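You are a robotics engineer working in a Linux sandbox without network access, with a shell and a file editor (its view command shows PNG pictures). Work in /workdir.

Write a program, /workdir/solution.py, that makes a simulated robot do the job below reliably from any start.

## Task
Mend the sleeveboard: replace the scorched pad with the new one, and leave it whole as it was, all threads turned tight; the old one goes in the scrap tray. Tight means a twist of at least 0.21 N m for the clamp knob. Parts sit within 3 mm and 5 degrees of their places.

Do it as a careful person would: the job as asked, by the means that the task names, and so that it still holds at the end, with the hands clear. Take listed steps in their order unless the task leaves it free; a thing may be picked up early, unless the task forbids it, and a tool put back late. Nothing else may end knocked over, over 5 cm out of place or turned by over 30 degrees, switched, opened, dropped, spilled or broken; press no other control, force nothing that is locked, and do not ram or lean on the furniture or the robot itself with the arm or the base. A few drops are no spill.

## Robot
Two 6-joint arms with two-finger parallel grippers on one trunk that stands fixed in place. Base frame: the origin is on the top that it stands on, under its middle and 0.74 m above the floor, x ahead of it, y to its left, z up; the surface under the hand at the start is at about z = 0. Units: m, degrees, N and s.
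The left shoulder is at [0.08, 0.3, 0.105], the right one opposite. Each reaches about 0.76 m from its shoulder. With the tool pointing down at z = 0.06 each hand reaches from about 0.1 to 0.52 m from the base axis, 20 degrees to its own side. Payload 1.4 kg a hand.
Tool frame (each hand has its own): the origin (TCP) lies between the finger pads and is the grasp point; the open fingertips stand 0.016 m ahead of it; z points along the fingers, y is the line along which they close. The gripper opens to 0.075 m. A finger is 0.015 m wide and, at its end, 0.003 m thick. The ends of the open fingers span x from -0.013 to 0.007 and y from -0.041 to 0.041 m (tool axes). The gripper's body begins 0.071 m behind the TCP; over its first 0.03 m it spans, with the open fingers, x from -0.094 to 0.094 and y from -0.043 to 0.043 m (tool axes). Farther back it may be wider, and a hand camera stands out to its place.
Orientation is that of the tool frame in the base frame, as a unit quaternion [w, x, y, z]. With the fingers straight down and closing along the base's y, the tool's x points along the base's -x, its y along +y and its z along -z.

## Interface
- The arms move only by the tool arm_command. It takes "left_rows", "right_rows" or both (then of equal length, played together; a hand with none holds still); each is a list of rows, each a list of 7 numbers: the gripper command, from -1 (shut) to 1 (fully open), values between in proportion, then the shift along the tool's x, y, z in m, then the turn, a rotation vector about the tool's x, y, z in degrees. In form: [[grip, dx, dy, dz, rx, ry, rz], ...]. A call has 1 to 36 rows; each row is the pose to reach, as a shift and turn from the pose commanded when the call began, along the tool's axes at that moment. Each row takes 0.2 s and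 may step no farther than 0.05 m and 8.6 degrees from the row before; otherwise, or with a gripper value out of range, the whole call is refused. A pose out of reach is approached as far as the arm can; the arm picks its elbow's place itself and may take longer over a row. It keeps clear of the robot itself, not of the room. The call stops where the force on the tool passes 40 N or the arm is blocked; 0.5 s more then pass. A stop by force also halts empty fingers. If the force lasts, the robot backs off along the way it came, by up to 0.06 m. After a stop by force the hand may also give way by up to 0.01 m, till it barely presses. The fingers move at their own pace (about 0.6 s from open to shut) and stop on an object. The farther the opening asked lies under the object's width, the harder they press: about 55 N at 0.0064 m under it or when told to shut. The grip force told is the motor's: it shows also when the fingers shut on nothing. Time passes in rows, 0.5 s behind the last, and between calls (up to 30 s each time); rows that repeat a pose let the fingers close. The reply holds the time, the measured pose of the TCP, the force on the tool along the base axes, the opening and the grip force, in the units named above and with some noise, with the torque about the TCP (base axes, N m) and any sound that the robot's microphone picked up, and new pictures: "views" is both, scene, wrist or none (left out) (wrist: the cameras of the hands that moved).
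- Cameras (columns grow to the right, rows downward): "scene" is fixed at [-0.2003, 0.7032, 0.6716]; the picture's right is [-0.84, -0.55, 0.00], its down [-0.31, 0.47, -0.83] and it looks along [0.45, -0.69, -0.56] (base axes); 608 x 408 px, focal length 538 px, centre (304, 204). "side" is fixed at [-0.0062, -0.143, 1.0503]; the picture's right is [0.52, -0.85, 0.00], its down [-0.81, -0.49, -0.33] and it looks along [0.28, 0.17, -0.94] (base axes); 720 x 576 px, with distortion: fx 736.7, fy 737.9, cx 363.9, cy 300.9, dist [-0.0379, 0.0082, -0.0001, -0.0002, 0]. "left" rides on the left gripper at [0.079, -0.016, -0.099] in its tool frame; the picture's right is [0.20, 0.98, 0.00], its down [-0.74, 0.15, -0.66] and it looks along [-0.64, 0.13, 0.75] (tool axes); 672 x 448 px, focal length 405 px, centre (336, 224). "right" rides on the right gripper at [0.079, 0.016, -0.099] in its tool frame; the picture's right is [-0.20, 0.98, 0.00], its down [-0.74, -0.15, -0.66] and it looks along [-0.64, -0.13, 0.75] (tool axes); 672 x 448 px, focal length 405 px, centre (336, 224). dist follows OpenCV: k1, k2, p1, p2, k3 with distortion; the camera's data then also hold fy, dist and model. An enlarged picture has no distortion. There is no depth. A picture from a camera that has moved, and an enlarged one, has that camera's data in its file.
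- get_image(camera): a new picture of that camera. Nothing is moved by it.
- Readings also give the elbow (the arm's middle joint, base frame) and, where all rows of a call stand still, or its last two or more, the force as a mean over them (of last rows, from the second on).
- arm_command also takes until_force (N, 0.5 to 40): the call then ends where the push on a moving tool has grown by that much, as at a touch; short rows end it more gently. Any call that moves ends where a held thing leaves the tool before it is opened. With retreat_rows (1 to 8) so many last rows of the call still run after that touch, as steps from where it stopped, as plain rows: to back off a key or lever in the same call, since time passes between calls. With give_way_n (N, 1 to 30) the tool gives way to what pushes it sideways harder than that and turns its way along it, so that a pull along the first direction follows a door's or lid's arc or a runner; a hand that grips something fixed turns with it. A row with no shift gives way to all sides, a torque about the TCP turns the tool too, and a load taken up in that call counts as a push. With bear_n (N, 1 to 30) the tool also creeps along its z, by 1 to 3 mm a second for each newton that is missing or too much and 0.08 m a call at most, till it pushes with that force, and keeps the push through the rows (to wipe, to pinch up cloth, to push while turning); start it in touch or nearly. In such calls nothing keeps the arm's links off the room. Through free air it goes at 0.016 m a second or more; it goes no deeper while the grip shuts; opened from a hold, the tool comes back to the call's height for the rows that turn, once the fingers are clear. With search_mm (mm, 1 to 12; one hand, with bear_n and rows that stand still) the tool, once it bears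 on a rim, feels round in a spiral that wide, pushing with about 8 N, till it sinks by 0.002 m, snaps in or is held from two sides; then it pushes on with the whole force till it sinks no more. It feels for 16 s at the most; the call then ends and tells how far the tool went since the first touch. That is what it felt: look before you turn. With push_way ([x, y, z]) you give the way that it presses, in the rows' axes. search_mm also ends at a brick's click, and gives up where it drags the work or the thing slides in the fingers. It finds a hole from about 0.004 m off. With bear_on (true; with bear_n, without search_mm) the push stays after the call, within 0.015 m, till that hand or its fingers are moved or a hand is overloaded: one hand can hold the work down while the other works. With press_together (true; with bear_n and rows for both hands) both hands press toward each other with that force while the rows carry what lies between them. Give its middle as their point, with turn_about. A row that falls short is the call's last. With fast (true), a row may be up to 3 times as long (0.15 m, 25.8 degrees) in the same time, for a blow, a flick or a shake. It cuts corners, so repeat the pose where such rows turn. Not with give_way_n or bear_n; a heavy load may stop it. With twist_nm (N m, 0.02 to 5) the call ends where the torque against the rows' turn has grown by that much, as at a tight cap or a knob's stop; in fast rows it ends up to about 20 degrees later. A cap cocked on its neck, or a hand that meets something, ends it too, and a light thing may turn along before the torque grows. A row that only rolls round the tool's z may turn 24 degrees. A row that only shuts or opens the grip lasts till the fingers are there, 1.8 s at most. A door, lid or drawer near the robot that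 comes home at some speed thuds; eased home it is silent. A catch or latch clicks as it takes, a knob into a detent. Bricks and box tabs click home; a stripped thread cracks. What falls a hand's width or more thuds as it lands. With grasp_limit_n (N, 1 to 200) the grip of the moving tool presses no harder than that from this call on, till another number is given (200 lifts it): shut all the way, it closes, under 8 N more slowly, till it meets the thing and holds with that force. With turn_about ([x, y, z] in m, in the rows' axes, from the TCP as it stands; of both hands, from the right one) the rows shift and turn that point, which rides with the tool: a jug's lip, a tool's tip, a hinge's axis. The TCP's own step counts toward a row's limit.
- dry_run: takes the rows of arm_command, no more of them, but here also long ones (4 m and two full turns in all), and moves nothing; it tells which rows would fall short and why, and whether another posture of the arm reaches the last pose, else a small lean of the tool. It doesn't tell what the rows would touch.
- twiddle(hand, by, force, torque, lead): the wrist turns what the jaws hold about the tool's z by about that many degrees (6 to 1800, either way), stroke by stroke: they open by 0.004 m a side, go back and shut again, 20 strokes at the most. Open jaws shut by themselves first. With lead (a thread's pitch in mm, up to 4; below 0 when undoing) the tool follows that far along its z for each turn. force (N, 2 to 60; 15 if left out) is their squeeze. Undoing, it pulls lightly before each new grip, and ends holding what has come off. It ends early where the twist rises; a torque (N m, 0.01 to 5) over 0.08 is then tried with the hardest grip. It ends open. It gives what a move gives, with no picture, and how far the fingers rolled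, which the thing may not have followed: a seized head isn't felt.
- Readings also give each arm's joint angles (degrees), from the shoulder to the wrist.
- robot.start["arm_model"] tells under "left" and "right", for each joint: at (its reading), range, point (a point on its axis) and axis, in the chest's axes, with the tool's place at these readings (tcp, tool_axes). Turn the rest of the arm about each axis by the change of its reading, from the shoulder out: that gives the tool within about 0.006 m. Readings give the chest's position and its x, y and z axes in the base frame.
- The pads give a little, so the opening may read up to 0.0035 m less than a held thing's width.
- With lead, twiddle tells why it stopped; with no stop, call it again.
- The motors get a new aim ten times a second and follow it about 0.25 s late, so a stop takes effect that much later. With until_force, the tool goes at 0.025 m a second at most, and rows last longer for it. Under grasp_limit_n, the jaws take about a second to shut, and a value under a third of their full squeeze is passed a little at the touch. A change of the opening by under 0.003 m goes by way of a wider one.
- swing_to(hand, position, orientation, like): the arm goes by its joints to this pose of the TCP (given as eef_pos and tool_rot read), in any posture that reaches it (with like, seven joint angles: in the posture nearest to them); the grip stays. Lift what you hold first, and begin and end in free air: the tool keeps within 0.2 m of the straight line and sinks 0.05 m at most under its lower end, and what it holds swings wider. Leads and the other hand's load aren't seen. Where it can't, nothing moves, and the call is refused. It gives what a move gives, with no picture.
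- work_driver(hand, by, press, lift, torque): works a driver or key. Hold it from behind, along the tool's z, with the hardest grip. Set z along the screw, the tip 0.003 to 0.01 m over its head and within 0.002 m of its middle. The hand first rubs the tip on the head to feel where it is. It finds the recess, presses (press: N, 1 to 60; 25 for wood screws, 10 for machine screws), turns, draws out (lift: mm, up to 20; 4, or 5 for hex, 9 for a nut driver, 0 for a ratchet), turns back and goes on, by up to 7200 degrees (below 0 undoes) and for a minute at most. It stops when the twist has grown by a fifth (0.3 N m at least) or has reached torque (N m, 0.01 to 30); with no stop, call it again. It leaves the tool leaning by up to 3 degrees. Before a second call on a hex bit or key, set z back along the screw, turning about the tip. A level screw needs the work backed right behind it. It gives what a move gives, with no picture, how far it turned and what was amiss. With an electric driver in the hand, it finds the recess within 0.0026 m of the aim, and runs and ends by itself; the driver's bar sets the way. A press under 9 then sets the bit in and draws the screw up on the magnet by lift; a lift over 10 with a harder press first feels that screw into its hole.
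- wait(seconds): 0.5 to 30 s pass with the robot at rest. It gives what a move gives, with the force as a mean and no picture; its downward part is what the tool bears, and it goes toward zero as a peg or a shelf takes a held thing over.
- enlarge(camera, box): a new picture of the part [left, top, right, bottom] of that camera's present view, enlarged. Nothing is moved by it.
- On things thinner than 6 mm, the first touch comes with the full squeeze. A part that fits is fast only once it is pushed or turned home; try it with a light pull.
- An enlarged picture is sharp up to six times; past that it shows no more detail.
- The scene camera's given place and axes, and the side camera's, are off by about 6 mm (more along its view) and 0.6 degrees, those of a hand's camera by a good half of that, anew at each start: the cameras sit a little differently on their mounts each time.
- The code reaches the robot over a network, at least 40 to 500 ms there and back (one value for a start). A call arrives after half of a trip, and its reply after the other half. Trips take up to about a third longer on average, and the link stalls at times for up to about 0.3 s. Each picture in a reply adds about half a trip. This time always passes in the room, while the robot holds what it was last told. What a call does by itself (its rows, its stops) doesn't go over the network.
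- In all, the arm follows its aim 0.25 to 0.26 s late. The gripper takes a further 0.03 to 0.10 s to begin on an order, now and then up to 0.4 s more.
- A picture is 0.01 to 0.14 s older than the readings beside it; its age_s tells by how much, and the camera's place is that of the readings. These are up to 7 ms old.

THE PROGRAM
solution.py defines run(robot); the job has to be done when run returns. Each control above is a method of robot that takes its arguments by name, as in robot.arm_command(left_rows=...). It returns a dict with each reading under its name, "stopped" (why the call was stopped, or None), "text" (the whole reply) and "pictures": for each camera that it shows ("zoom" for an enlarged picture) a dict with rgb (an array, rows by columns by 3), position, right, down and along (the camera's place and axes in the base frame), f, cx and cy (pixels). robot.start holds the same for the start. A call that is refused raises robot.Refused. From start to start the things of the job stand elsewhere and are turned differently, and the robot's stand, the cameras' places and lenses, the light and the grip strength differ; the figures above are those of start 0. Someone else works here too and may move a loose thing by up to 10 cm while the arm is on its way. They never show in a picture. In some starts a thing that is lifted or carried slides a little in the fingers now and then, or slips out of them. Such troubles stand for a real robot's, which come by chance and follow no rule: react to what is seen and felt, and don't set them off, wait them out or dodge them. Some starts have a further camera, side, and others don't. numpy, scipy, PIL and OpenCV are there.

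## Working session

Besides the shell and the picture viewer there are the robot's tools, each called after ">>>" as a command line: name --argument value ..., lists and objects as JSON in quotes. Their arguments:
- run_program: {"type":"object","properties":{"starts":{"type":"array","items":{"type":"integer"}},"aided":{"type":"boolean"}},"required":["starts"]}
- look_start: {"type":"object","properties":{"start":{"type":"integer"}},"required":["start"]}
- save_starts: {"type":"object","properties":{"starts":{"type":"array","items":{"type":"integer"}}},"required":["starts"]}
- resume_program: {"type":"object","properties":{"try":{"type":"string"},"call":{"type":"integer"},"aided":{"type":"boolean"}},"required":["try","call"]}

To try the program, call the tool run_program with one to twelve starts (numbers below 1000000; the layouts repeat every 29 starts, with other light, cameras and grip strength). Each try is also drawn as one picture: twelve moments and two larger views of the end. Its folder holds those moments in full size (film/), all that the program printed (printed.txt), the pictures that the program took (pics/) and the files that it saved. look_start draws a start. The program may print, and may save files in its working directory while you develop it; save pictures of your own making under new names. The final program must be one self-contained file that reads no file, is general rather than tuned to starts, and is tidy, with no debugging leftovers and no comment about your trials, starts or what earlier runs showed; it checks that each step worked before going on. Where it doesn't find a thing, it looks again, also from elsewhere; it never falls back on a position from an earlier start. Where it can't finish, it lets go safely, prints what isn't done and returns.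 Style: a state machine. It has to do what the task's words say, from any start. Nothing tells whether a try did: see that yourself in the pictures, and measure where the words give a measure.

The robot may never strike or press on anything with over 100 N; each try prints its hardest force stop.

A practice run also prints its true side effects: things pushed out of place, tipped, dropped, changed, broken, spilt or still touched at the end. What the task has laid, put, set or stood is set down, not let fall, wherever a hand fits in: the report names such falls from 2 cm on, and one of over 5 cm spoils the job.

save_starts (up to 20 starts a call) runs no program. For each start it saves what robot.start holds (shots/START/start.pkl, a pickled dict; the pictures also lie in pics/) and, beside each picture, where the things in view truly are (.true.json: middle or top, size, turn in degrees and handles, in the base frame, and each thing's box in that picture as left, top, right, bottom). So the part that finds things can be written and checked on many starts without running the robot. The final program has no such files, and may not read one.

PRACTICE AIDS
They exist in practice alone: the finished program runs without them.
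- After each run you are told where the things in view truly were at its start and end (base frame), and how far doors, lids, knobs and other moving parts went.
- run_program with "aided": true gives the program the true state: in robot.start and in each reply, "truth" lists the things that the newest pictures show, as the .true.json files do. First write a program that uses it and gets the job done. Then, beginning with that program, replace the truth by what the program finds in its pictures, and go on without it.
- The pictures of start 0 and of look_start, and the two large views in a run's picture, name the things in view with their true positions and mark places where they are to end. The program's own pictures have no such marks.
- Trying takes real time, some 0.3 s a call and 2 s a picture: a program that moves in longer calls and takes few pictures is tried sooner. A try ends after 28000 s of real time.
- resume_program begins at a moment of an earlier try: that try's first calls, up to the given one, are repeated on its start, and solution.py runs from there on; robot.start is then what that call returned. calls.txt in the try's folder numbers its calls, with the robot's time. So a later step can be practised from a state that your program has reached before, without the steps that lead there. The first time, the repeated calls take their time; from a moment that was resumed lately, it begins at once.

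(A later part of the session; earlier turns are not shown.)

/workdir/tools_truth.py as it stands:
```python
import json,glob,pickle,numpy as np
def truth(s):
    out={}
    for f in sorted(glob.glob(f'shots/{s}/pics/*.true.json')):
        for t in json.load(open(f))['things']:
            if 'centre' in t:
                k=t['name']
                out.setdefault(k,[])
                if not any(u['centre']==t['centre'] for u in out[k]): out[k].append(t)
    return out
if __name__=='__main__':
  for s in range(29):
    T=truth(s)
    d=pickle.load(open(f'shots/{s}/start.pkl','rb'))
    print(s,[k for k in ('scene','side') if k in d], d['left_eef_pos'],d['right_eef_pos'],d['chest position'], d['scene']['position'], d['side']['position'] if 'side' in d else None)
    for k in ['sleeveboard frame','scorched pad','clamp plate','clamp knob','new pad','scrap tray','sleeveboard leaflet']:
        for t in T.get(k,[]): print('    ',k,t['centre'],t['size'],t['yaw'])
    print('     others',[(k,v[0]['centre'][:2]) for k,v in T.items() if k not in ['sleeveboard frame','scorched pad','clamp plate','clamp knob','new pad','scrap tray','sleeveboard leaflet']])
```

```bash
cd /workdir; python3 -c "
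import pickle
d=pickle.load(open('shots/0/start.pkl','rb'));print(d.keys())"; sed -i "s/\[k for k in ('scene','side') if k in d\]/list(d['pictures'])/; s/d\['scene'\]\['position'\], d\['side'\]\['position'\] if 'side' in d else None/d['pictures']['scene']['position'], d['pictures']['side']['position'] if 'side' in d['pictures'] else None/" tools_truth.py; python3 tools_truth.py
```

```text
dict_keys(['stopped', 'text', 'clock', 'left_eef_pos', 'left_tool_rot', 'left_wrist_force', 'left_wrist_torque', 'left_opening', 'left_gripper_force', 'left_joint angles', 'left_elbow', 'right_eef_pos', 'right_tool_rot', 'right_wrist_force', 'right_wrist_torque', 'right_opening', 'right_gripper_force', 'right_joint angles', 'right_elbow', 'chest position', 'chest axes', 'pictures', 'arm_model'])
0 ['scene', 'right', 'left', 'side'] [0.3959, 0.2957, 0.1181] [0.3966, -0.2956, 0.1191] [0.0001, -0.0, 0.105] [-0.2003  0.7032  0.6716] [-0.0062 -0.143   1.0503]
     sleeveboard frame [0.202, 0.006, 0.06] [0.32, 0.09, 0.12] -69.0
     scorched pad [0.203, 0.004, 0.093] [0.305, 0.056, 0.016] -69.0
     clamp plate [0.238, -0.087, 0.107] [0.104, 0.044, 0.012] -69.0
     clamp knob [0.227, -0.059, 0.122] [0.032, 0.032, 0.018] -69.0
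     clamp knob [0.249, -0.115, 0.122] [0.032, 0.032, 0.018] -69.0
     new pad [0.355, 0.261, 0.008] [0.305, 0.056, 0.016] -92.0
     scrap tray [0.384, -0.108, 0.013] [0.36, 0.11, 0.025] -91.0
     sleeveboard leaflet [0.569, 0.086, 0.133] [0.42, 0.193, 0.265] -89.0
     others [('insulating board', [0.364, -0.434]), ('heating element', [0.442, -0.443]), ('plate rest', [0.323, -0.461]), ('mica sheet', [0.286, -0.443]), ('pressure plate', [0.208, -0.434]), ('ceramic sleeve', [0.406, -0.61]), ('brass thumb nut', [0.35, -0.61])]
1 ['scene', 'right', 'left', 'side'] [0.3971, 0.2945, 0.1127] [0.3971, -0.2952, 0.119] [-0.0, 0.0001, 0.105] [-0.0436  0.5162  0.9282] [-0.3576  0.6962  0.4217]
     sleeveboard frame [0.232, -0.084, 0.06] [0.32, 0.09, 0.12] -98.0
     scorched pad [0.231, -0.086, 0.093] [0.305, 0.056, 0.016] -98.0
     clamp plate [0.218, -0.183, 0.107] [0.104, 0.044, 0.012] -98.0
     clamp knob [0.222, -0.153, 0.122] [0.032, 0.032, 0.018] -98.0
     clamp knob [0.214, -0.213, 0.122] [0.032, 0.032, 0.018] -98.0
     new pad [0.431, 0.243, 0.008] [0.305, 0.056, 0.016] -97.0
     scrap tray [0.392, -0.13, 0.013] [0.36, 0.11, 0.025] -83.0
     sleeveboard leaflet [0.603, 0.032, 0.133] [0.42, 0.193, 0.265] -89.0
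     others [('insulating board', [0.414, -0.484]), ('mica sheet', [0.336, -0.493]), ('plate rest', [0.373, -0.511]), ('heating element', [0.492, -0.493]), ('pressure plate', [0.258, -0.484]), ('brass thumb nut', [0.4, -0.66]), ('ceramic sleeve', [0.456, -0.66])]
2 ['scene', 'right', 'left', 'side'] [0.3984, 0.2951, 0.113] [0.397, -0.296, 0.1192] [0.0002, 0.0001, 0.1051] [-0.2352 -0.4094  0.8045] [-0.2153  0.7658  0.426 ]
     sleeveboard frame [0.17, 0.008, 0.06] [0.32, 0.09, 0.12] -115.0
     scorched pad [0.169, 0.006, 0.093] [0.305, 0.056, 0.016] -115.0
     clamp plate [0.128, -0.082, 0.107] [0.104, 0.044, 0.012] -115.0
     clamp knob [0.14, -0.055, 0.122] [0.032, 0.032, 0.018] -115.0
     clamp knob [0.115, -0.11, 0.122] [0.032, 0.032, 0.018] -115.0
     new pad [0.316, 0.298, 0.008] [0.305, 0.056, 0.016] 17.0
     scrap tray [0.403, 0.009, 0.013] [0.36, 0.11, 0.025] -78.0
     sleeveboard leaflet [0.633, 0.129, 0.133] [0.42, 0.193, 0.265] -89.0
     others [('insulating board', [0.414, -0.434]), ('mica sheet', [0.336, -0.443]), ('plate rest', [0.373, -0.461]), ('heating element', [0.492, -0.443]), ('pressure plate', [0.258, -0.434]), ('brass thumb nut', [0.4, -0.61]), ('ceramic sleeve', [0.456, -0.61])]
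3 ['scene', 'right', 'left', 'side'] [0.3958, 0.2961, 0.1125] [0.3973, -0.2959, 0.1193] [-0.0, 0.0, 0.1049] [-0.2234 -0.4031  0.9152] [-0.8318 -1.1518  0.8114]
     sleeveboard frame [0.191, 0.062, 0.06] [0.32, 0.09, 0.12] -118.0
     scorched pad [0.189, 0.06, 0.093] [0.305, 0.056, 0.016] -118.0
     clamp plate [0.143, -0.026, 0.107] [0.104, 0.044, 0.012] -118.0
     clamp knob [0.158, 0.0, 0.122] [0.032, 0.032, 0.018] -118.0
     clamp knob [0.129, -0.052, 0.122] [0.032, 0.032, 0.018] -118.0
     new pad [0.384, 0.24, 0.008] [0.305, 0.056, 0.016] -96.0
     scrap tray [0.411, -0.157, 0.013] [0.36, 0.11, 0.025] -81.0
     sleeveboard leaflet [0.63, 0.099, 0.133] [0.42, 0.193, 0.265] -89.0
     others [('insulating board', [0.414, -0.484]), ('mica sheet', [0.336, -0.493]), ('plate rest', [0.373, -0.511]), ('heating element', [0.492, -0.493]), ('pressure plate', [0.258, -0.484]), ('brass thumb nut', [0.4, -0.66]), ('ceramic sleeve', [0.456, -0.66])]
4 ['scene', 'right', 'left', 'side'] [0.396, 0.2949, 0.1129] [0.3985, -0.2958, 0.1191] [-0.0002, 0.0001, 0.1051] [-0.1557  0.6611  0.8151] [-0.219  -1.5824  0.5643]
     sleeveboard frame [0.213, -0.074, 0.06] [0.32, 0.09, 0.12] -65.0
     scorched pad [0.214, -0.077, 0.093] [0.305, 0.056, 0.016] -65.0
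     clamp plate [0.254, -0.165, 0.107] [0.104, 0.044, 0.012] -65.0
     clamp knob [0.242, -0.138, 0.122] [0.032, 0.032, 0.018] -65.0
     clamp knob [0.267, -0.193, 0.122] [0.032, 0.032, 0.018] -65.0
     new pad [0.438, 0.291, 0.008] [0.305, 0.056, 0.016] -80.0
     scrap tray [0.42, -0.203, 0.013] [0.36, 0.11, 0.025] -82.0
     sleeveboard leaflet [0.616, 0.083, 0.133] [0.42, 0.193, 0.265] -89.0
     others [('insulating board', [0.414, -0.484]), ('mica sheet', [0.336, -0.493]), ('plate rest', [0.373, -0.511]), ('heating element', [0.492, -0.493]), ('pressure plate', [0.258, -0.484]), ('brass thumb nut', [0.4, -0.66]), ('ceramic sleeve', [0.456, -0.66])]
5 ['scene', 'right', 'left', 'side'] [0.3984, 0.295, 0.1136] [0.3968, -0.295, 0.1194] [-0.0, 0.0001, 0.105] [-0.1034 -0.364   0.9631] [-0.2327  0.7895  0.5048]
     sleeveboard frame [0.204, -0.076, 0.06] [0.32, 0.09, 0.12] -94.0
     scorched pad [0.204, -0.079, 0.093] [0.305, 0.056, 0.016] -94.0
     clamp plate [0.197, -0.176, 0.107] [0.104, 0.044, 0.012] -94.0
     clamp knob [0.199, -0.146, 0.122] [0.032, 0.032, 0.018] -94.0
     clamp knob [0.194, -0.206, 0.122] [0.032, 0.032, 0.018] -94.0
     new pad [0.365, 0.352, 0.008] [0.305, 0.056, 0.016] 8.0
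     scrap tray [0.439, -0.121, 0.013] [0.36, 0.11, 0.025] -80.0
     sleeveboard leaflet [0.643, 0.065, 0.133] [0.42, 0.193, 0.265] -91.0
     others [('insulating board', [0.414, -0.484]), ('mica sheet', [0.336, -0.493]), ('plate rest', [0.373, -0.511]), ('heating element', [0.492, -0.493]), ('pressure plate', [0.258, -0.484]), ('brass thumb nut', [0.4, -0.66]), ('ceramic sleeve', [0.456, -0.66])]
6 ['scene', 'right', 'left', 'side'] [0.3967, 0.2952, 0.1131] [0.3966, -0.2961, 0.1194] [0.0001, 0.0001, 0.1049] [-0.0446  0.407   0.9361] [ 0.5465 -0.9173  0.4083]
     sleeveboard frame [0.203, -0.053, 0.06] [0.32, 0.09, 0.12] -51.0
     scorched pad [0.205, -0.055, 0.093] [0.305, 0.056, 0.016] -51.0
     clamp plate [0.266, -0.131, 0.107] [0.104, 0.044, 0.012] -51.0
     clamp knob [0.247, -0.107, 0.122] [0.032, 0.032, 0.018] -51.0
     clamp knob [0.285, -0.154, 0.122] [0.032, 0.032, 0.018] -51.0
     new pad [0.438, 0.118, 0.008] [0.305, 0.056, 0.016] -95.0
     scrap tray [0.429, -0.251, 0.013] [0.36, 0.11, 0.025] -93.0
     sleeveboard leaflet [0.623, -0.11, 0.133] [0.42, 0.193, 0.265] -89.0
     others [('insulating board', [0.414, -0.584]), ('mica sheet', [0.336, -0.593]), ('plate rest', [0.373, -0.611]), ('heating element', [0.492, -0.593]), ('pressure plate', [0.258, -0.584])]
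7 ['scene', 'right', 'left', 'side'] [0.3982, 0.2947, 0.1061] [0.3979, -0.2951, 0.1194] [0.0001, -0.0001, 0.105] [-0.2801  0.7452  1.0341] [-0.3839  0.5748  0.4367]
     sleeveboard frame [0.21, -0.039, 0.06] [0.32, 0.09, 0.12] -63.0
     scorched pad [0.211, -0.042, 0.093] [0.305, 0.056, 0.016] -63.0
     clamp plate [0.256, -0.128, 0.107] [0.104, 0.044, 0.012] -63.0
     clamp knob [0.242, -0.102, 0.122] [0.032, 0.032, 0.018] -63.0
     clamp knob [0.27, -0.155, 0.122] [0.032, 0.032, 0.018] -63.0
     new pad [0.42, 0.182, 0.008] [0.305, 0.056, 0.016] -108.0
     scrap tray [0.402, -0.266, 0.013] [0.36, 0.11, 0.025] -92.0
     sleeveboard leaflet [0.624, -0.111, 0.133] [0.42, 0.193, 0.265] -86.0
     others [('insulating board', [0.414, -0.584]), ('mica sheet', [0.336, -0.593]), ('plate rest', [0.373, -0.611]), ('heating element', [0.492, -0.593]), ('pressure plate', [0.258, -0.584])]
8 ['scene', 'right', 'left', 'side'] [0.3969, 0.296, 0.1134] [0.3948, -0.2959, 0.1204] [-0.0001, 0.0, 0.1048] [-0.33   -0.6781  1.1332] [0.115  1.1386 0.3964]
     sleeveboard frame [0.234, 0.188, 0.06] [0.32, 0.09, 0.12] -101.0
     scorched pad [0.233, 0.186, 0.093] [0.305, 0.056, 0.016] -101.0
     clamp plate [0.215, 0.09, 0.107] [0.104, 0.044, 0.012] -101.0
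     clamp knob [0.22, 0.119, 0.122] [0.032, 0.032, 0.018] -101.0
     clamp knob [0.209, 0.06, 0.122] [0.032, 0.032, 0.018] -101.0
     new pad [0.121, 0.507, 0.008] [0.305, 0.056, 0.016] -147.0
     scrap tray [0.383, 0.22, 0.013] [0.36, 0.11, 0.025] -90.0
     others [('ceramic sleeve', [0.406, -0.31]), ('brass thumb nut', [0.35, -0.31]), ('parts board', [0.378, -0.41]), ('heating element', [0.442, -0.143]), ('insulating board', [0.364, -0.134]), ('plate rest', [0.323, -0.161]), ('mica sheet', [0.286, -0.143])]
9 ['scene', 'right', 'left', 'side'] [0.3984, 0.2949, 0.1198] [0.3987, -0.2952, 0.1194] [-0.0, 0.0001, 0.1051] [-0.4689  1.0092  0.8119] [-0.3658 -0.4427  0.5758]
     sleeveboard frame [0.278, 0.007, 0.06] [0.32, 0.09, 0.12] -96.0
     scorched pad [0.277, 0.004, 0.093] [0.305, 0.056, 0.016] -96.0
     clamp plate [0.266, -0.093, 0.107] [0.104, 0.044, 0.012] -96.0
     clamp knob [0.27, -0.063, 0.122] [0.032, 0.032, 0.018] -96.0
     clamp knob [0.263, -0.123, 0.122] [0.032, 0.032, 0.018] -96.0
     new pad [0.224, 0.428, 0.008] [0.305, 0.056, 0.016] -74.0
     sleeveboard leaflet [0.618, 0.272, 0.133] [0.42, 0.193, 0.265] -95.0
     others [('insulating board', [0.414, -0.284]), ('plate rest', [0.373, -0.311]), ('mica sheet', [0.336, -0.293]), ('heating element', [0.492, -0.293]), ('pressure plate', [0.258, -0.284]), ('brass thumb nut', [0.4, -0.46]), ('ceramic sleeve', [0.456, -0.46])]
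10 ['scene', 'right', 'left', 'side'] [0.3979, 0.2949, 0.1194] [0.3974, -0.2959, 0.1189] [-0.0001, -0.0001, 0.1049] [-0.1235 -0.5499  0.7583] [-0.1551  0.8093  0.4457]
     sleeveboard frame [0.183, -0.014, 0.06] [0.32, 0.09, 0.12] -123.0
     scorched pad [0.182, -0.016, 0.093] [0.305, 0.056, 0.016] -123.0
     clamp plate [0.129, -0.098, 0.107] [0.104, 0.044, 0.012] -123.0
     clamp knob [0.145, -0.073, 0.122] [0.032, 0.032, 0.018] -123.0
     clamp knob [0.112, -0.123, 0.122] [0.032, 0.032, 0.018] -123.0
     new pad [0.351, 0.327, 0.008] [0.305, 0.056, 0.016] 13.0
     scrap tray [0.403, -0.077, 0.013] [0.36, 0.11, 0.025] -93.0
     sleeveboard leaflet [0.635, 0.082, 0.133] [0.42, 0.193, 0.265] -92.0
     others [('insulating board', [0.414, -0.484]), ('mica sheet', [0.336, -0.493]), ('plate rest', [0.373, -0.511]), ('heating element', [0.492, -0.493]), ('pressure plate', [0.258, -0.484]), ('brass thumb nut', [0.4, -0.66]), ('ceramic sleeve', [0.456, -0.66])]
11 ['scene', 'right', 'left', 'side'] [0.3975, 0.2956, 0.1132] [0.3967, -0.2957, 0.1193] [-0.0, -0.0, 0.1049] [-0.049  -0.4776  0.8578] [ 0.0938 -1.1248  0.548 ]
     sleeveboard frame [0.265, 0.015, 0.06] [0.32, 0.09, 0.12] -99.0
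     scorched pad [0.264, 0.013, 0.093] [0.305, 0.056, 0.016] -99.0
     clamp plate [0.25, -0.084, 0.107] [0.104, 0.044, 0.012] -99.0
     clamp knob [0.254, -0.054, 0.122] [0.032, 0.032, 0.018] -99.0
     clamp knob [0.245, -0.113, 0.122] [0.032, 0.032, 0.018] -99.0
     new pad [0.464, 0.314, 0.008] [0.305, 0.056, 0.016] -96.0
     scrap tray [0.432, -0.101, 0.013] [0.36, 0.11, 0.025] -96.0
     sleeveboard leaflet [0.636, 0.082, 0.133] [0.42, 0.193, 0.265] -92.0
     others [('insulating board', [0.414, -0.484]), ('mica sheet', [0.336, -0.493]), ('plate rest', [0.373, -0.511]), ('heating element', [0.492, -0.493]), ('pressure plate', [0.258, -0.484])]
12 ['scene', 'right', 'left', 'side'] [0.3936, 0.295, 0.1131] [0.397, -0.2956, 0.1195] [-0.0001, -0.0001, 0.105] [-0.1949 -0.8288  0.9557] [-0.1036  0.768   0.4925]
     sleeveboard frame [0.226, -0.054, 0.06] [0.32, 0.09, 0.12] -120.0
     scorched pad [0.225, -0.056, 0.093] [0.305, 0.056, 0.016] -120.0
     clamp plate [0.177, -0.141, 0.107] [0.104, 0.044, 0.012] -120.0
     clamp knob [0.191, -0.115, 0.122] [0.032, 0.032, 0.018] -120.0
     clamp knob [0.162, -0.167, 0.122] [0.032, 0.032, 0.018] -120.0
     new pad [0.311, 0.28, 0.008] [0.305, 0.056, 0.016] 14.0
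     scrap tray [0.463, -0.035, 0.013] [0.36, 0.11, 0.025] -93.0
     sleeveboard leaflet [0.646, 0.136, 0.133] [0.42, 0.193, 0.265] -89.0
     others [('insulating board', [0.414, -0.384]), ('mica sheet', [0.336, -0.393]), ('plate rest', [0.373, -0.411]), ('heating element', [0.492, -0.393]), ('pressure plate', [0.258, -0.384]), ('brass thumb nut', [0.4, -0.56]), ('ceramic sleeve', [0.456, -0.56])]
13 ['scene', 'right', 'left', 'side'] [0.3962, 0.295, 0.128] [0.3961, -0.2952, 0.1216] [0.0, -0.0, 0.1051] [-0.0553 -0.5351  1.2364] [-0.5413 -1.2023  0.8136]
     sleeveboard frame [0.221, 0.105, 0.06] [0.32, 0.09, 0.12] -65.0
     scorched pad [0.222, 0.102, 0.093] [0.305, 0.056, 0.016] -65.0
     clamp plate [0.263, 0.014, 0.107] [0.104, 0.044, 0.012] -65.0
     clamp knob [0.25, 0.041, 0.122] [0.032, 0.032, 0.018] -65.0
     clamp knob [0.275, -0.013, 0.122] [0.032, 0.032, 0.018] -65.0
     new pad [0.338, 0.475, 0.008] [0.305, 0.056, 0.016] 18.0
     scrap tray [0.43, -0.052, 0.013] [0.36, 0.11, 0.025] -93.0
     sleeveboard leaflet [0.619, 0.117, 0.133] [0.42, 0.193, 0.265] -87.0
     others [('insulating board', [0.414, -0.384]), ('mica sheet', [0.336, -0.393]), ('plate rest', [0.373, -0.411]), ('heating element', [0.492, -0.393]), ('pressure plate', [0.258, -0.384]), ('brass thumb nut', [0.4, -0.56]), ('ceramic sleeve', [0.456, -0.56])]
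14 ['scene', 'right', 'left', 'side'] [0.3974, 0.2948, 0.1173] [0.3049, -0.296, 0.1245] [-0.0, -0.0, 0.105] [-0.2109  0.8096  0.9725] [0.1067 0.0297 1.0339]
     sleeveboard frame [0.286, -0.073, 0.06] [0.32, 0.09, 0.12] -89.0
     scorched pad [0.286, -0.075, 0.093] [0.305, 0.056, 0.016] -89.0
     clamp plate [0.288, -0.173, 0.107] [0.104, 0.044, 0.012] -89.0
     clamp knob [0.288, -0.143, 0.122] [0.032, 0.032, 0.018] -89.0
     clamp knob [0.289, -0.203, 0.122] [0.032, 0.032, 0.018] -89.0
     new pad [0.298, 0.278, 0.008] [0.305, 0.056, 0.016] 25.0
     scrap tray [0.431, -0.029, 0.013] [0.36, 0.11, 0.025] -85.0
     sleeveboard leaflet [0.641, 0.073, 0.133] [0.42, 0.193, 0.265] -92.0
     others [('pressure plate', [0.258, -0.484]), ('mica sheet', [0.336, -0.493]), ('insulating board', [0.414, -0.484]), ('plate rest', [0.373, -0.511]), ('heating element', [0.492, -0.493]), ('brass thumb nut', [0.4, -0.66]), ('ceramic sleeve', [0.456, -0.66])]
15 ['scene', 'right', 'left', 'side'] [0.3929, 0.2958, 0.1096] [0.3986, -0.2956, 0.1249] [-0.0001, 0.0001, 0.105] [-0.2161  0.6762  1.1889] [-0.6983 -1.2498  0.7845]
     sleeveboard frame [0.235, 0.152, 0.06] [0.32, 0.09, 0.12] -80.0
     scorched pad [0.235, 0.15, 0.093] [0.305, 0.056, 0.016] -80.0
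     clamp plate [0.253, 0.054, 0.107] [0.104, 0.044, 0.012] -80.0
     clamp knob [0.247, 0.083, 0.122] [0.032, 0.032, 0.018] -80.0
     clamp knob [0.258, 0.024, 0.122] [0.032, 0.032, 0.018] -80.0
     new pad [0.41, 0.245, 0.008] [0.305, 0.056, 0.016] 89.0
     scrap tray [0.399, -0.203, 0.013] [0.36, 0.11, 0.025] -92.0
     sleeveboard leaflet [0.605, -0.004, 0.133] [0.42, 0.193, 0.265] -91.0
     others [('insulating board', [0.414, -0.484]), ('mica sheet', [0.336, -0.493]), ('plate rest', [0.373, -0.511]), ('heating element', [0.492, -0.493]), ('pressure plate', [0.258, -0.484]), ('brass thumb nut', [0.4, -0.66]), ('ceramic sleeve', [0.456, -0.66])]
16 ['scene', 'right', 'left', 'side'] [0.396, 0.295, 0.1125] [0.3971, -0.2951, 0.1195] [0.0, -0.0, 0.105] [-0.0719 -0.426   0.9411] [-0.3655  0.7608  0.5364]
     sleeveboard frame [0.203, -0.067, 0.06] [0.32, 0.09, 0.12] -86.0
     scorched pad [0.203, -0.07, 0.093] [0.305, 0.056, 0.016] -86.0
     clamp plate [0.21, -0.167, 0.107] [0.104, 0.044, 0.012] -86.0
     clamp knob [0.208, -0.137, 0.122] [0.032, 0.032, 0.018] -86.0
     clamp knob [0.212, -0.197, 0.122] [0.032, 0.032, 0.018] -86.0
     new pad [0.281, 0.374, 0.008] [0.305, 0.056, 0.016] 93.0
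     scrap tray [0.365, -0.154, 0.013] [0.36, 0.11, 0.025] -87.0
     sleeveboard leaflet [0.612, 0.089, 0.133] [0.42, 0.193, 0.265] -89.0
     others [('insulating board', [0.414, -0.484]), ('mica sheet', [0.336, -0.493]), ('plate rest', [0.373, -0.511]), ('heating element', [0.492, -0.493]), ('pressure plate', [0.258, -0.484]), ('brass thumb nut', [0.4, -0.66]), ('ceramic sleeve', [0.456, -0.66])]
17 ['scene', 'right', 'left', 'side'] [0.3947, 0.2953, 0.1132] [0.397, -0.296, 0.1194] [-0.0001, -0.0, 0.1049] [-0.1606 -0.5758  0.7914] [-0.3382  0.833   0.5254]
     sleeveboard frame [0.199, -0.05, 0.06] [0.32, 0.09, 0.12] -111.0
     scorched pad [0.198, -0.053, 0.093] [0.305, 0.056, 0.016] -111.0
     clamp plate [0.164, -0.144, 0.107] [0.104, 0.044, 0.012] -111.0
     clamp knob [0.174, -0.116, 0.122] [0.032, 0.032, 0.018] -111.0
     clamp knob [0.153, -0.172, 0.122] [0.032, 0.032, 0.018] -111.0
     new pad [0.421, 0.367, 0.008] [0.305, 0.056, 0.016] -96.0
     scrap tray [0.442, -0.138, 0.013] [0.36, 0.11, 0.025] -89.0
     sleeveboard leaflet [0.632, 0.103, 0.133] [0.42, 0.193, 0.265] -91.0
     others [('insulating board', [0.414, -0.484]), ('mica sheet', [0.336, -0.493]), ('plate rest', [0.373, -0.511]), ('heating element', [0.492, -0.493]), ('pressure plate', [0.258, -0.484]), ('brass thumb nut', [0.4, -0.66]), ('ceramic sleeve', [0.456, -0.66])]
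18 ['scene', 'right', 'left', 'side'] [0.3984, 0.2948, 0.1123] [0.3974, -0.2962, 0.1192] [0.0001, -0.0001, 0.1051] [-0.2369  0.7946  1.1763] [-0.6218 -0.7684  0.6671]
     sleeveboard frame [0.132, 0.034, 0.06] [0.32, 0.09, 0.12] -94.0
     scorched pad [0.132, 0.032, 0.093] [0.305, 0.056, 0.016] -94.0
     clamp plate [0.125, -0.065, 0.107] [0.104, 0.044, 0.012] -94.0
     clamp knob [0.127, -0.035, 0.122] [0.032, 0.032, 0.018] -94.0
     clamp knob [0.122, -0.095, 0.122] [0.032, 0.032, 0.018] -94.0
     new pad [0.307, 0.344, 0.008] [0.305, 0.056, 0.016] 67.0
     scrap tray [0.342, -0.052, 0.013] [0.36, 0.11, 0.025] -100.0
     sleeveboard leaflet [0.554, -0.035, 0.133] [0.42, 0.193, 0.265] -89.0
     others [('insulating board', [0.364, -0.434]), ('heating element', [0.442, -0.443]), ('plate rest', [0.323, -0.461]), ('mica sheet', [0.286, -0.443]), ('pressure plate', [0.208, -0.434]), ('ceramic sleeve', [0.406, -0.61]), ('parts board', [0.378, -0.71])]
19 ['scene', 'right', 'left', 'side'] [0.3954, 0.2956, 0.1126] [0.3992, -0.2947, 0.119] [0.0001, 0.0, 0.105] [-0.1144 -0.706   1.1451] [-0.2748  0.716   0.5708]
     sleeveboard frame [0.167, -0.02, 0.06] [0.32, 0.09, 0.12] -74.0
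     scorched pad [0.168, -0.023, 0.093] [0.305, 0.056, 0.016] -74.0
     clamp plate [0.194, -0.117, 0.107] [0.104, 0.044, 0.012] -74.0
     clamp knob [0.186, -0.088, 0.122] [0.032, 0.032, 0.018] -74.0
     clamp knob [0.202, -0.146, 0.122] [0.032, 0.032, 0.018] -74.0
     new pad [0.32, 0.313, 0.008] [0.305, 0.056, 0.016] -152.0
     scrap tray [0.408, -0.107, 0.013] [0.36, 0.11, 0.025] -97.0
     sleeveboard leaflet [0.633, 0.131, 0.133] [0.42, 0.193, 0.265] -85.0
     others [('insulating board', [0.414, -0.484]), ('mica sheet', [0.336, -0.493]), ('plate rest', [0.373, -0.511]), ('heating element', [0.492, -0.493]), ('pressure plate', [0.258, -0.484]), ('brass thumb nut', [0.4, -0.66]), ('ceramic sleeve', [0.456, -0.66])]
20 ['scene', 'right', 'left', 'side'] [0.3962, 0.295, 0.1132] [0.3974, -0.2953, 0.1193] [0.0001, 0.0001, 0.1049] [-0.1127 -0.4903  0.8371] [-0.3916 -0.9823  0.5235]
     sleeveboard frame [0.259, 0.063, 0.06] [0.32, 0.09, 0.12] -109.0
     scorched pad [0.258, 0.06, 0.093] [0.305, 0.056, 0.016] -109.0
     clamp plate [0.227, -0.032, 0.107] [0.104, 0.044, 0.012] -109.0
     clamp knob [0.236, -0.004, 0.122] [0.032, 0.032, 0.018] -109.0
     clamp knob [0.217, -0.06, 0.122] [0.032, 0.032, 0.018] -109.0
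     new pad [0.415, 0.261, 0.008] [0.305, 0.056, 0.016] -86.0
     scrap tray [0.426, -0.12, 0.013] [0.36, 0.11, 0.025] -90.0
     sleeveboard leaflet [0.608, 0.064, 0.133] [0.42, 0.193, 0.265] -91.0
     others [('insulating board', [0.414, -0.484]), ('mica sheet', [0.336, -0.493]), ('plate rest', [0.373, -0.511]), ('heating element', [0.492, -0.493]), ('pressure plate', [0.258, -0.484])]
21 ['scene', 'right', 'left', 'side'] [0.3968, 0.2945, 0.1128] [0.397, -0.2959, 0.1191] [0.0003, -0.0001, 0.1052] [-0.1166 -0.4448  0.8337] [-0.5622  0.9532  0.5079]
     sleeveboard frame [0.181, 0.04, 0.06] [0.32, 0.09, 0.12] -66.0
     scorched pad [0.182, 0.038, 0.093] [0.305, 0.056, 0.016] -66.0
     clamp plate [0.221, -0.051, 0.107] [0.104, 0.044, 0.012] -66.0
     clamp knob [0.209, -0.024, 0.122] [0.032, 0.032, 0.018] -66.0
     clamp knob [0.233, -0.079, 0.122] [0.032, 0.032, 0.018] -66.0
     new pad [0.412, 0.276, 0.008] [0.305, 0.056, 0.016] -119.0
     scrap tray [0.405, -0.081, 0.013] [0.36, 0.11, 0.025] -91.0
     sleeveboard leaflet [0.629, 0.031, 0.133] [0.42, 0.193, 0.265] -91.0
     others [('insulating board', [0.414, -0.434]), ('mica sheet', [0.336, -0.443]), ('plate rest', [0.373, -0.461]), ('heating element', [0.492, -0.443]), ('pressure plate', [0.258, -0.434]), ('brass thumb nut', [0.4, -0.61]), ('ceramic sleeve', [0.456, -0.61])]
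22 ['scene', 'right', 'left', 'side'] [0.3971, 0.2956, 0.1127] [0.3982, -0.2952, 0.1192] [-0.0001, 0.0, 0.105] [-0.2114 -0.5453  0.7803] [-0.5143 -0.978   0.4467]
     sleeveboard frame [0.199, -0.062, 0.06] [0.32, 0.09, 0.12] -120.0
     scorched pad [0.197, -0.064, 0.093] [0.305, 0.056, 0.016] -120.0
     clamp plate [0.148, -0.149, 0.107] [0.104, 0.044, 0.012] -120.0
     clamp knob [0.163, -0.123, 0.122] [0.032, 0.032, 0.018] -120.0
     clamp knob [0.133, -0.175, 0.122] [0.032, 0.032, 0.018] -120.0
     new pad [0.367, 0.238, 0.008] [0.305, 0.056, 0.016] -175.0
     scrap tray [0.437, -0.086, 0.013] [0.36, 0.11, 0.025] -78.0
     sleeveboard leaflet [0.651, 0.208, 0.133] [0.42, 0.193, 0.265] -91.0
     others [('insulating board', [0.414, -0.384]), ('mica sheet', [0.336, -0.393]), ('plate rest', [0.373, -0.411]), ('heating element', [0.492, -0.393]), ('pressure plate', [0.258, -0.384]), ('brass thumb nut', [0.4, -0.56]), ('ceramic sleeve', [0.456, -0.56])]
23 ['scene', 'right', 'left', 'side'] [0.3962, 0.2949, 0.1129] [0.3963, -0.295, 0.1196] [-0.0002, -0.0, 0.1052] [-0.3084 -0.2792  0.8924] [-0.1249  1.022   0.5196]
     sleeveboard frame [0.151, 0.035, 0.06] [0.32, 0.09, 0.12] -90.0
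     scorched pad [0.151, 0.032, 0.093] [0.305, 0.056, 0.016] -90.0
     clamp plate [0.151, -0.065, 0.107] [0.104, 0.044, 0.012] -90.0
     clamp knob [0.151, -0.035, 0.122] [0.032, 0.032, 0.018] -90.0
     clamp knob [0.151, -0.095, 0.122] [0.032, 0.032, 0.018] -90.0
     new pad [0.257, 0.477, 0.008] [0.305, 0.056, 0.016] 80.0
     scrap tray [0.358, -0.085, 0.013] [0.36, 0.11, 0.025] -89.0
     sleeveboard leaflet [0.589, 0.147, 0.133] [0.42, 0.193, 0.265] -92.0
     others [('insulating board', [0.364, -0.384]), ('heating element', [0.442, -0.393]), ('plate rest', [0.323, -0.411]), ('mica sheet', [0.286, -0.393]), ('pressure plate', [0.208, -0.384]), ('ceramic sleeve', [0.406, -0.56]), ('brass thumb nut', [0.35, -0.56])]
24 ['scene', 'right', 'left', 'side'] [0.397, 0.2957, 0.1126] [0.3962, -0.2954, 0.1197] [-0.0001, -0.0, 0.1051] [-0.0834 -0.4005  0.9742] [-0.8025 -1.1879  0.7459]
     sleeveboard frame [0.182, 0.047, 0.06] [0.32, 0.09, 0.12] -115.0
     scorched pad [0.181, 0.045, 0.093] [0.305, 0.056, 0.016] -115.0
     clamp plate [0.14, -0.043, 0.107] [0.104, 0.044, 0.012] -115.0
     clamp knob [0.153, -0.016, 0.122] [0.032, 0.032, 0.018] -115.0
     clamp knob [0.127, -0.071, 0.122] [0.032, 0.032, 0.018] -115.0
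     new pad [0.347, 0.283, 0.008] [0.305, 0.056, 0.016] -91.0
     scrap tray [0.391, -0.125, 0.013] [0.36, 0.11, 0.025] -100.0
     sleeveboard leaflet [0.601, 0.126, 0.133] [0.42, 0.193, 0.265] -90.0
     others [('insulating board', [0.364, -0.434]), ('heating element', [0.442, -0.443]), ('plate rest', [0.323, -0.461]), ('mica sheet', [0.286, -0.443]), ('pressure plate', [0.208, -0.434]), ('ceramic sleeve', [0.406, -0.61]), ('brass thumb nut', [0.35, -0.61])]
25 ['scene', 'right', 'left', 'side'] [0.3973, 0.2959, 0.1124] [0.3965, -0.2956, 0.1192] [0.0, -0.0, 0.105] [-0.3027  0.5935  0.6697] [-0.3353 -0.7337  0.4796]
     sleeveboard frame [0.219, -0.041, 0.06] [0.32, 0.09, 0.12] -79.0
     scorched pad [0.22, -0.043, 0.093] [0.305, 0.056, 0.016] -79.0
     clamp plate [0.239, -0.139, 0.107] [0.104, 0.044, 0.012] -79.0
     clamp knob [0.233, -0.109, 0.122] [0.032, 0.032, 0.018] -79.0
     clamp knob [0.245, -0.168, 0.122] [0.032, 0.032, 0.018] -79.0
     new pad [0.436, 0.235, 0.008] [0.305, 0.056, 0.016] 79.0
     scrap tray [0.39, -0.271, 0.013] [0.36, 0.11, 0.025] -85.0
     sleeveboard leaflet [0.617, 0.013, 0.133] [0.42, 0.193, 0.265] -89.0
     others [('insulating board', [0.414, -0.584]), ('mica sheet', [0.336, -0.593]), ('plate rest', [0.373, -0.611]), ('heating element', [0.492, -0.593]), ('pressure plate', [0.258, -0.584])]
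26 ['scene', 'right', 'left', 'side'] [0.3957, 0.2952, 0.1129] [0.3981, -0.2955, 0.1189] [-0.0, -0.0002, 0.105] [0.3853 0.6181 0.7876] [ 0.0665 -0.8139  0.3885]
     sleeveboard frame [0.242, -0.067, 0.06] [0.32, 0.09, 0.12] -70.0
     scorched pad [0.243, -0.07, 0.093] [0.305, 0.056, 0.016] -70.0
     clamp plate [0.276, -0.161, 0.107] [0.104, 0.044, 0.012] -70.0
     clamp knob [0.266, -0.133, 0.122] [0.032, 0.032, 0.018] -70.0
     clamp knob [0.287, -0.189, 0.122] [0.032, 0.032, 0.018] -70.0
     new pad [0.278, 0.215, 0.008] [0.305, 0.056, 0.016] 13.0
     scrap tray [0.434, -0.105, 0.013] [0.36, 0.11, 0.025] -93.0
     sleeveboard leaflet [0.632, 0.044, 0.133] [0.42, 0.193, 0.265] -91.0
     others [('insulating board', [0.414, -0.484]), ('mica sheet', [0.336, -0.493]), ('plate rest', [0.373, -0.511]), ('heating element', [0.492, -0.493]), ('pressure plate', [0.258, -0.484])]
27 ['scene', 'right', 'left', 'side'] [0.3956, 0.2951, 0.1129] [0.3979, -0.295, 0.1193] [0.0001, -0.0, 0.1051] [-0.0063  0.4919  0.9276] [ 0.6165 -2.0342  0.7003]
     sleeveboard frame [0.193, -0.073, 0.06] [0.32, 0.09, 0.12] -101.0
     scorched pad [0.193, -0.075, 0.093] [0.305, 0.056, 0.016] -101.0
     clamp plate [0.174, -0.171, 0.107] [0.104, 0.044, 0.012] -101.0
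     clamp knob [0.18, -0.141, 0.122] [0.032, 0.032, 0.018] -101.0
     clamp knob [0.168, -0.2, 0.122] [0.032, 0.032, 0.018] -101.0
     new pad [0.479, 0.181, 0.008] [0.305, 0.056, 0.016] 90.0
     scrap tray [0.351, -0.092, 0.013] [0.36, 0.11, 0.025] -94.0
     sleeveboard leaflet [0.634, -0.124, 0.133] [0.42, 0.193, 0.265] -88.0
     others [('insulating board', [0.414, -0.584]), ('mica sheet', [0.336, -0.593]), ('plate rest', [0.373, -0.611]), ('heating element', [0.492, -0.593]), ('pressure plate', [0.258, -0.584])]
28 ['scene', 'right', 'left', 'side'] [0.3953, 0.2946, 0.1286] [0.3988, -0.2963, 0.1268] [0.0, -0.0001, 0.1049] [-0.0149  0.6693  0.9407] [-0.5692  1.0483  0.6526]
     sleeveboard frame [0.199, 0.058, 0.06] [0.32, 0.09, 0.12] -55.0
     scorched pad [0.2, 0.056, 0.093] [0.305, 0.056, 0.016] -55.0
     clamp plate [0.256, -0.023, 0.107] [0.104, 0.044, 0.012] -55.0
     clamp knob [0.239, 0.001, 0.122] [0.032, 0.032, 0.018] -55.0
     clamp knob [0.274, -0.048, 0.122] [0.032, 0.032, 0.018] -55.0
     new pad [0.255, 0.45, 0.008] [0.305, 0.056, 0.016] 72.0
     sleeveboard leaflet [0.6, 0.276, 0.133] [0.42, 0.193, 0.265] -90.0
     others [('insulating board', [0.414, -0.284]), ('plate rest', [0.373, -0.311]), ('mica sheet', [0.336, -0.293]), ('heating element', [0.492, -0.293]), ('pressure plate', [0.258, -0.284]), ('brass thumb nut', [0.4, -0.46]), ('ceramic sleeve', [0.456, -0.46])]
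```

```bash
cd /workdir; mkdir -p view; cat > mont.py <<'E'
import pickle,numpy as np,cv2,sys
def mont(ims,cols,w=None):
    h0=max(i.shape[0] for i in ims);w0=max(i.shape[1] for i in ims)
    rows=(len(ims)+cols-1)//cols
    M=np.zeros((rows*h0,cols*w0,3),np.uint8)
    for k,i in enumerate(ims):
        M[(k//cols)*h0:(k//cols)*h0+i.shape[0],(k%cols)*w0:(k%cols)*w0+i.shape[1]]=i
    return M
if __name__=='__main__':
  for cam in ('scene','side'):
    for g in range(3):
        ims=[]
        for s in range(g*10,min(29,g*10+10)):
            d=pickle.load(open(f'shots/{s}/start.pkl','rb'))
            im=d['pictures'][cam]['rgb'][:,:,::-1].copy()
            if cam=='side': im=cv2.resize(im,None,fx=608/im.shape[1],fy=608/im.shape[1],interpolation=cv2.INTER_AREA)
            cv2.putText(im,str(s),(5,25),0,1,(0,255,255),2)
            ims.append(im)
        cv2.imwrite(f'view/{cam}{g}.jpg',mont(ims,3),[1,90])
E
python3 mont.py
```

```text
(no output)
```

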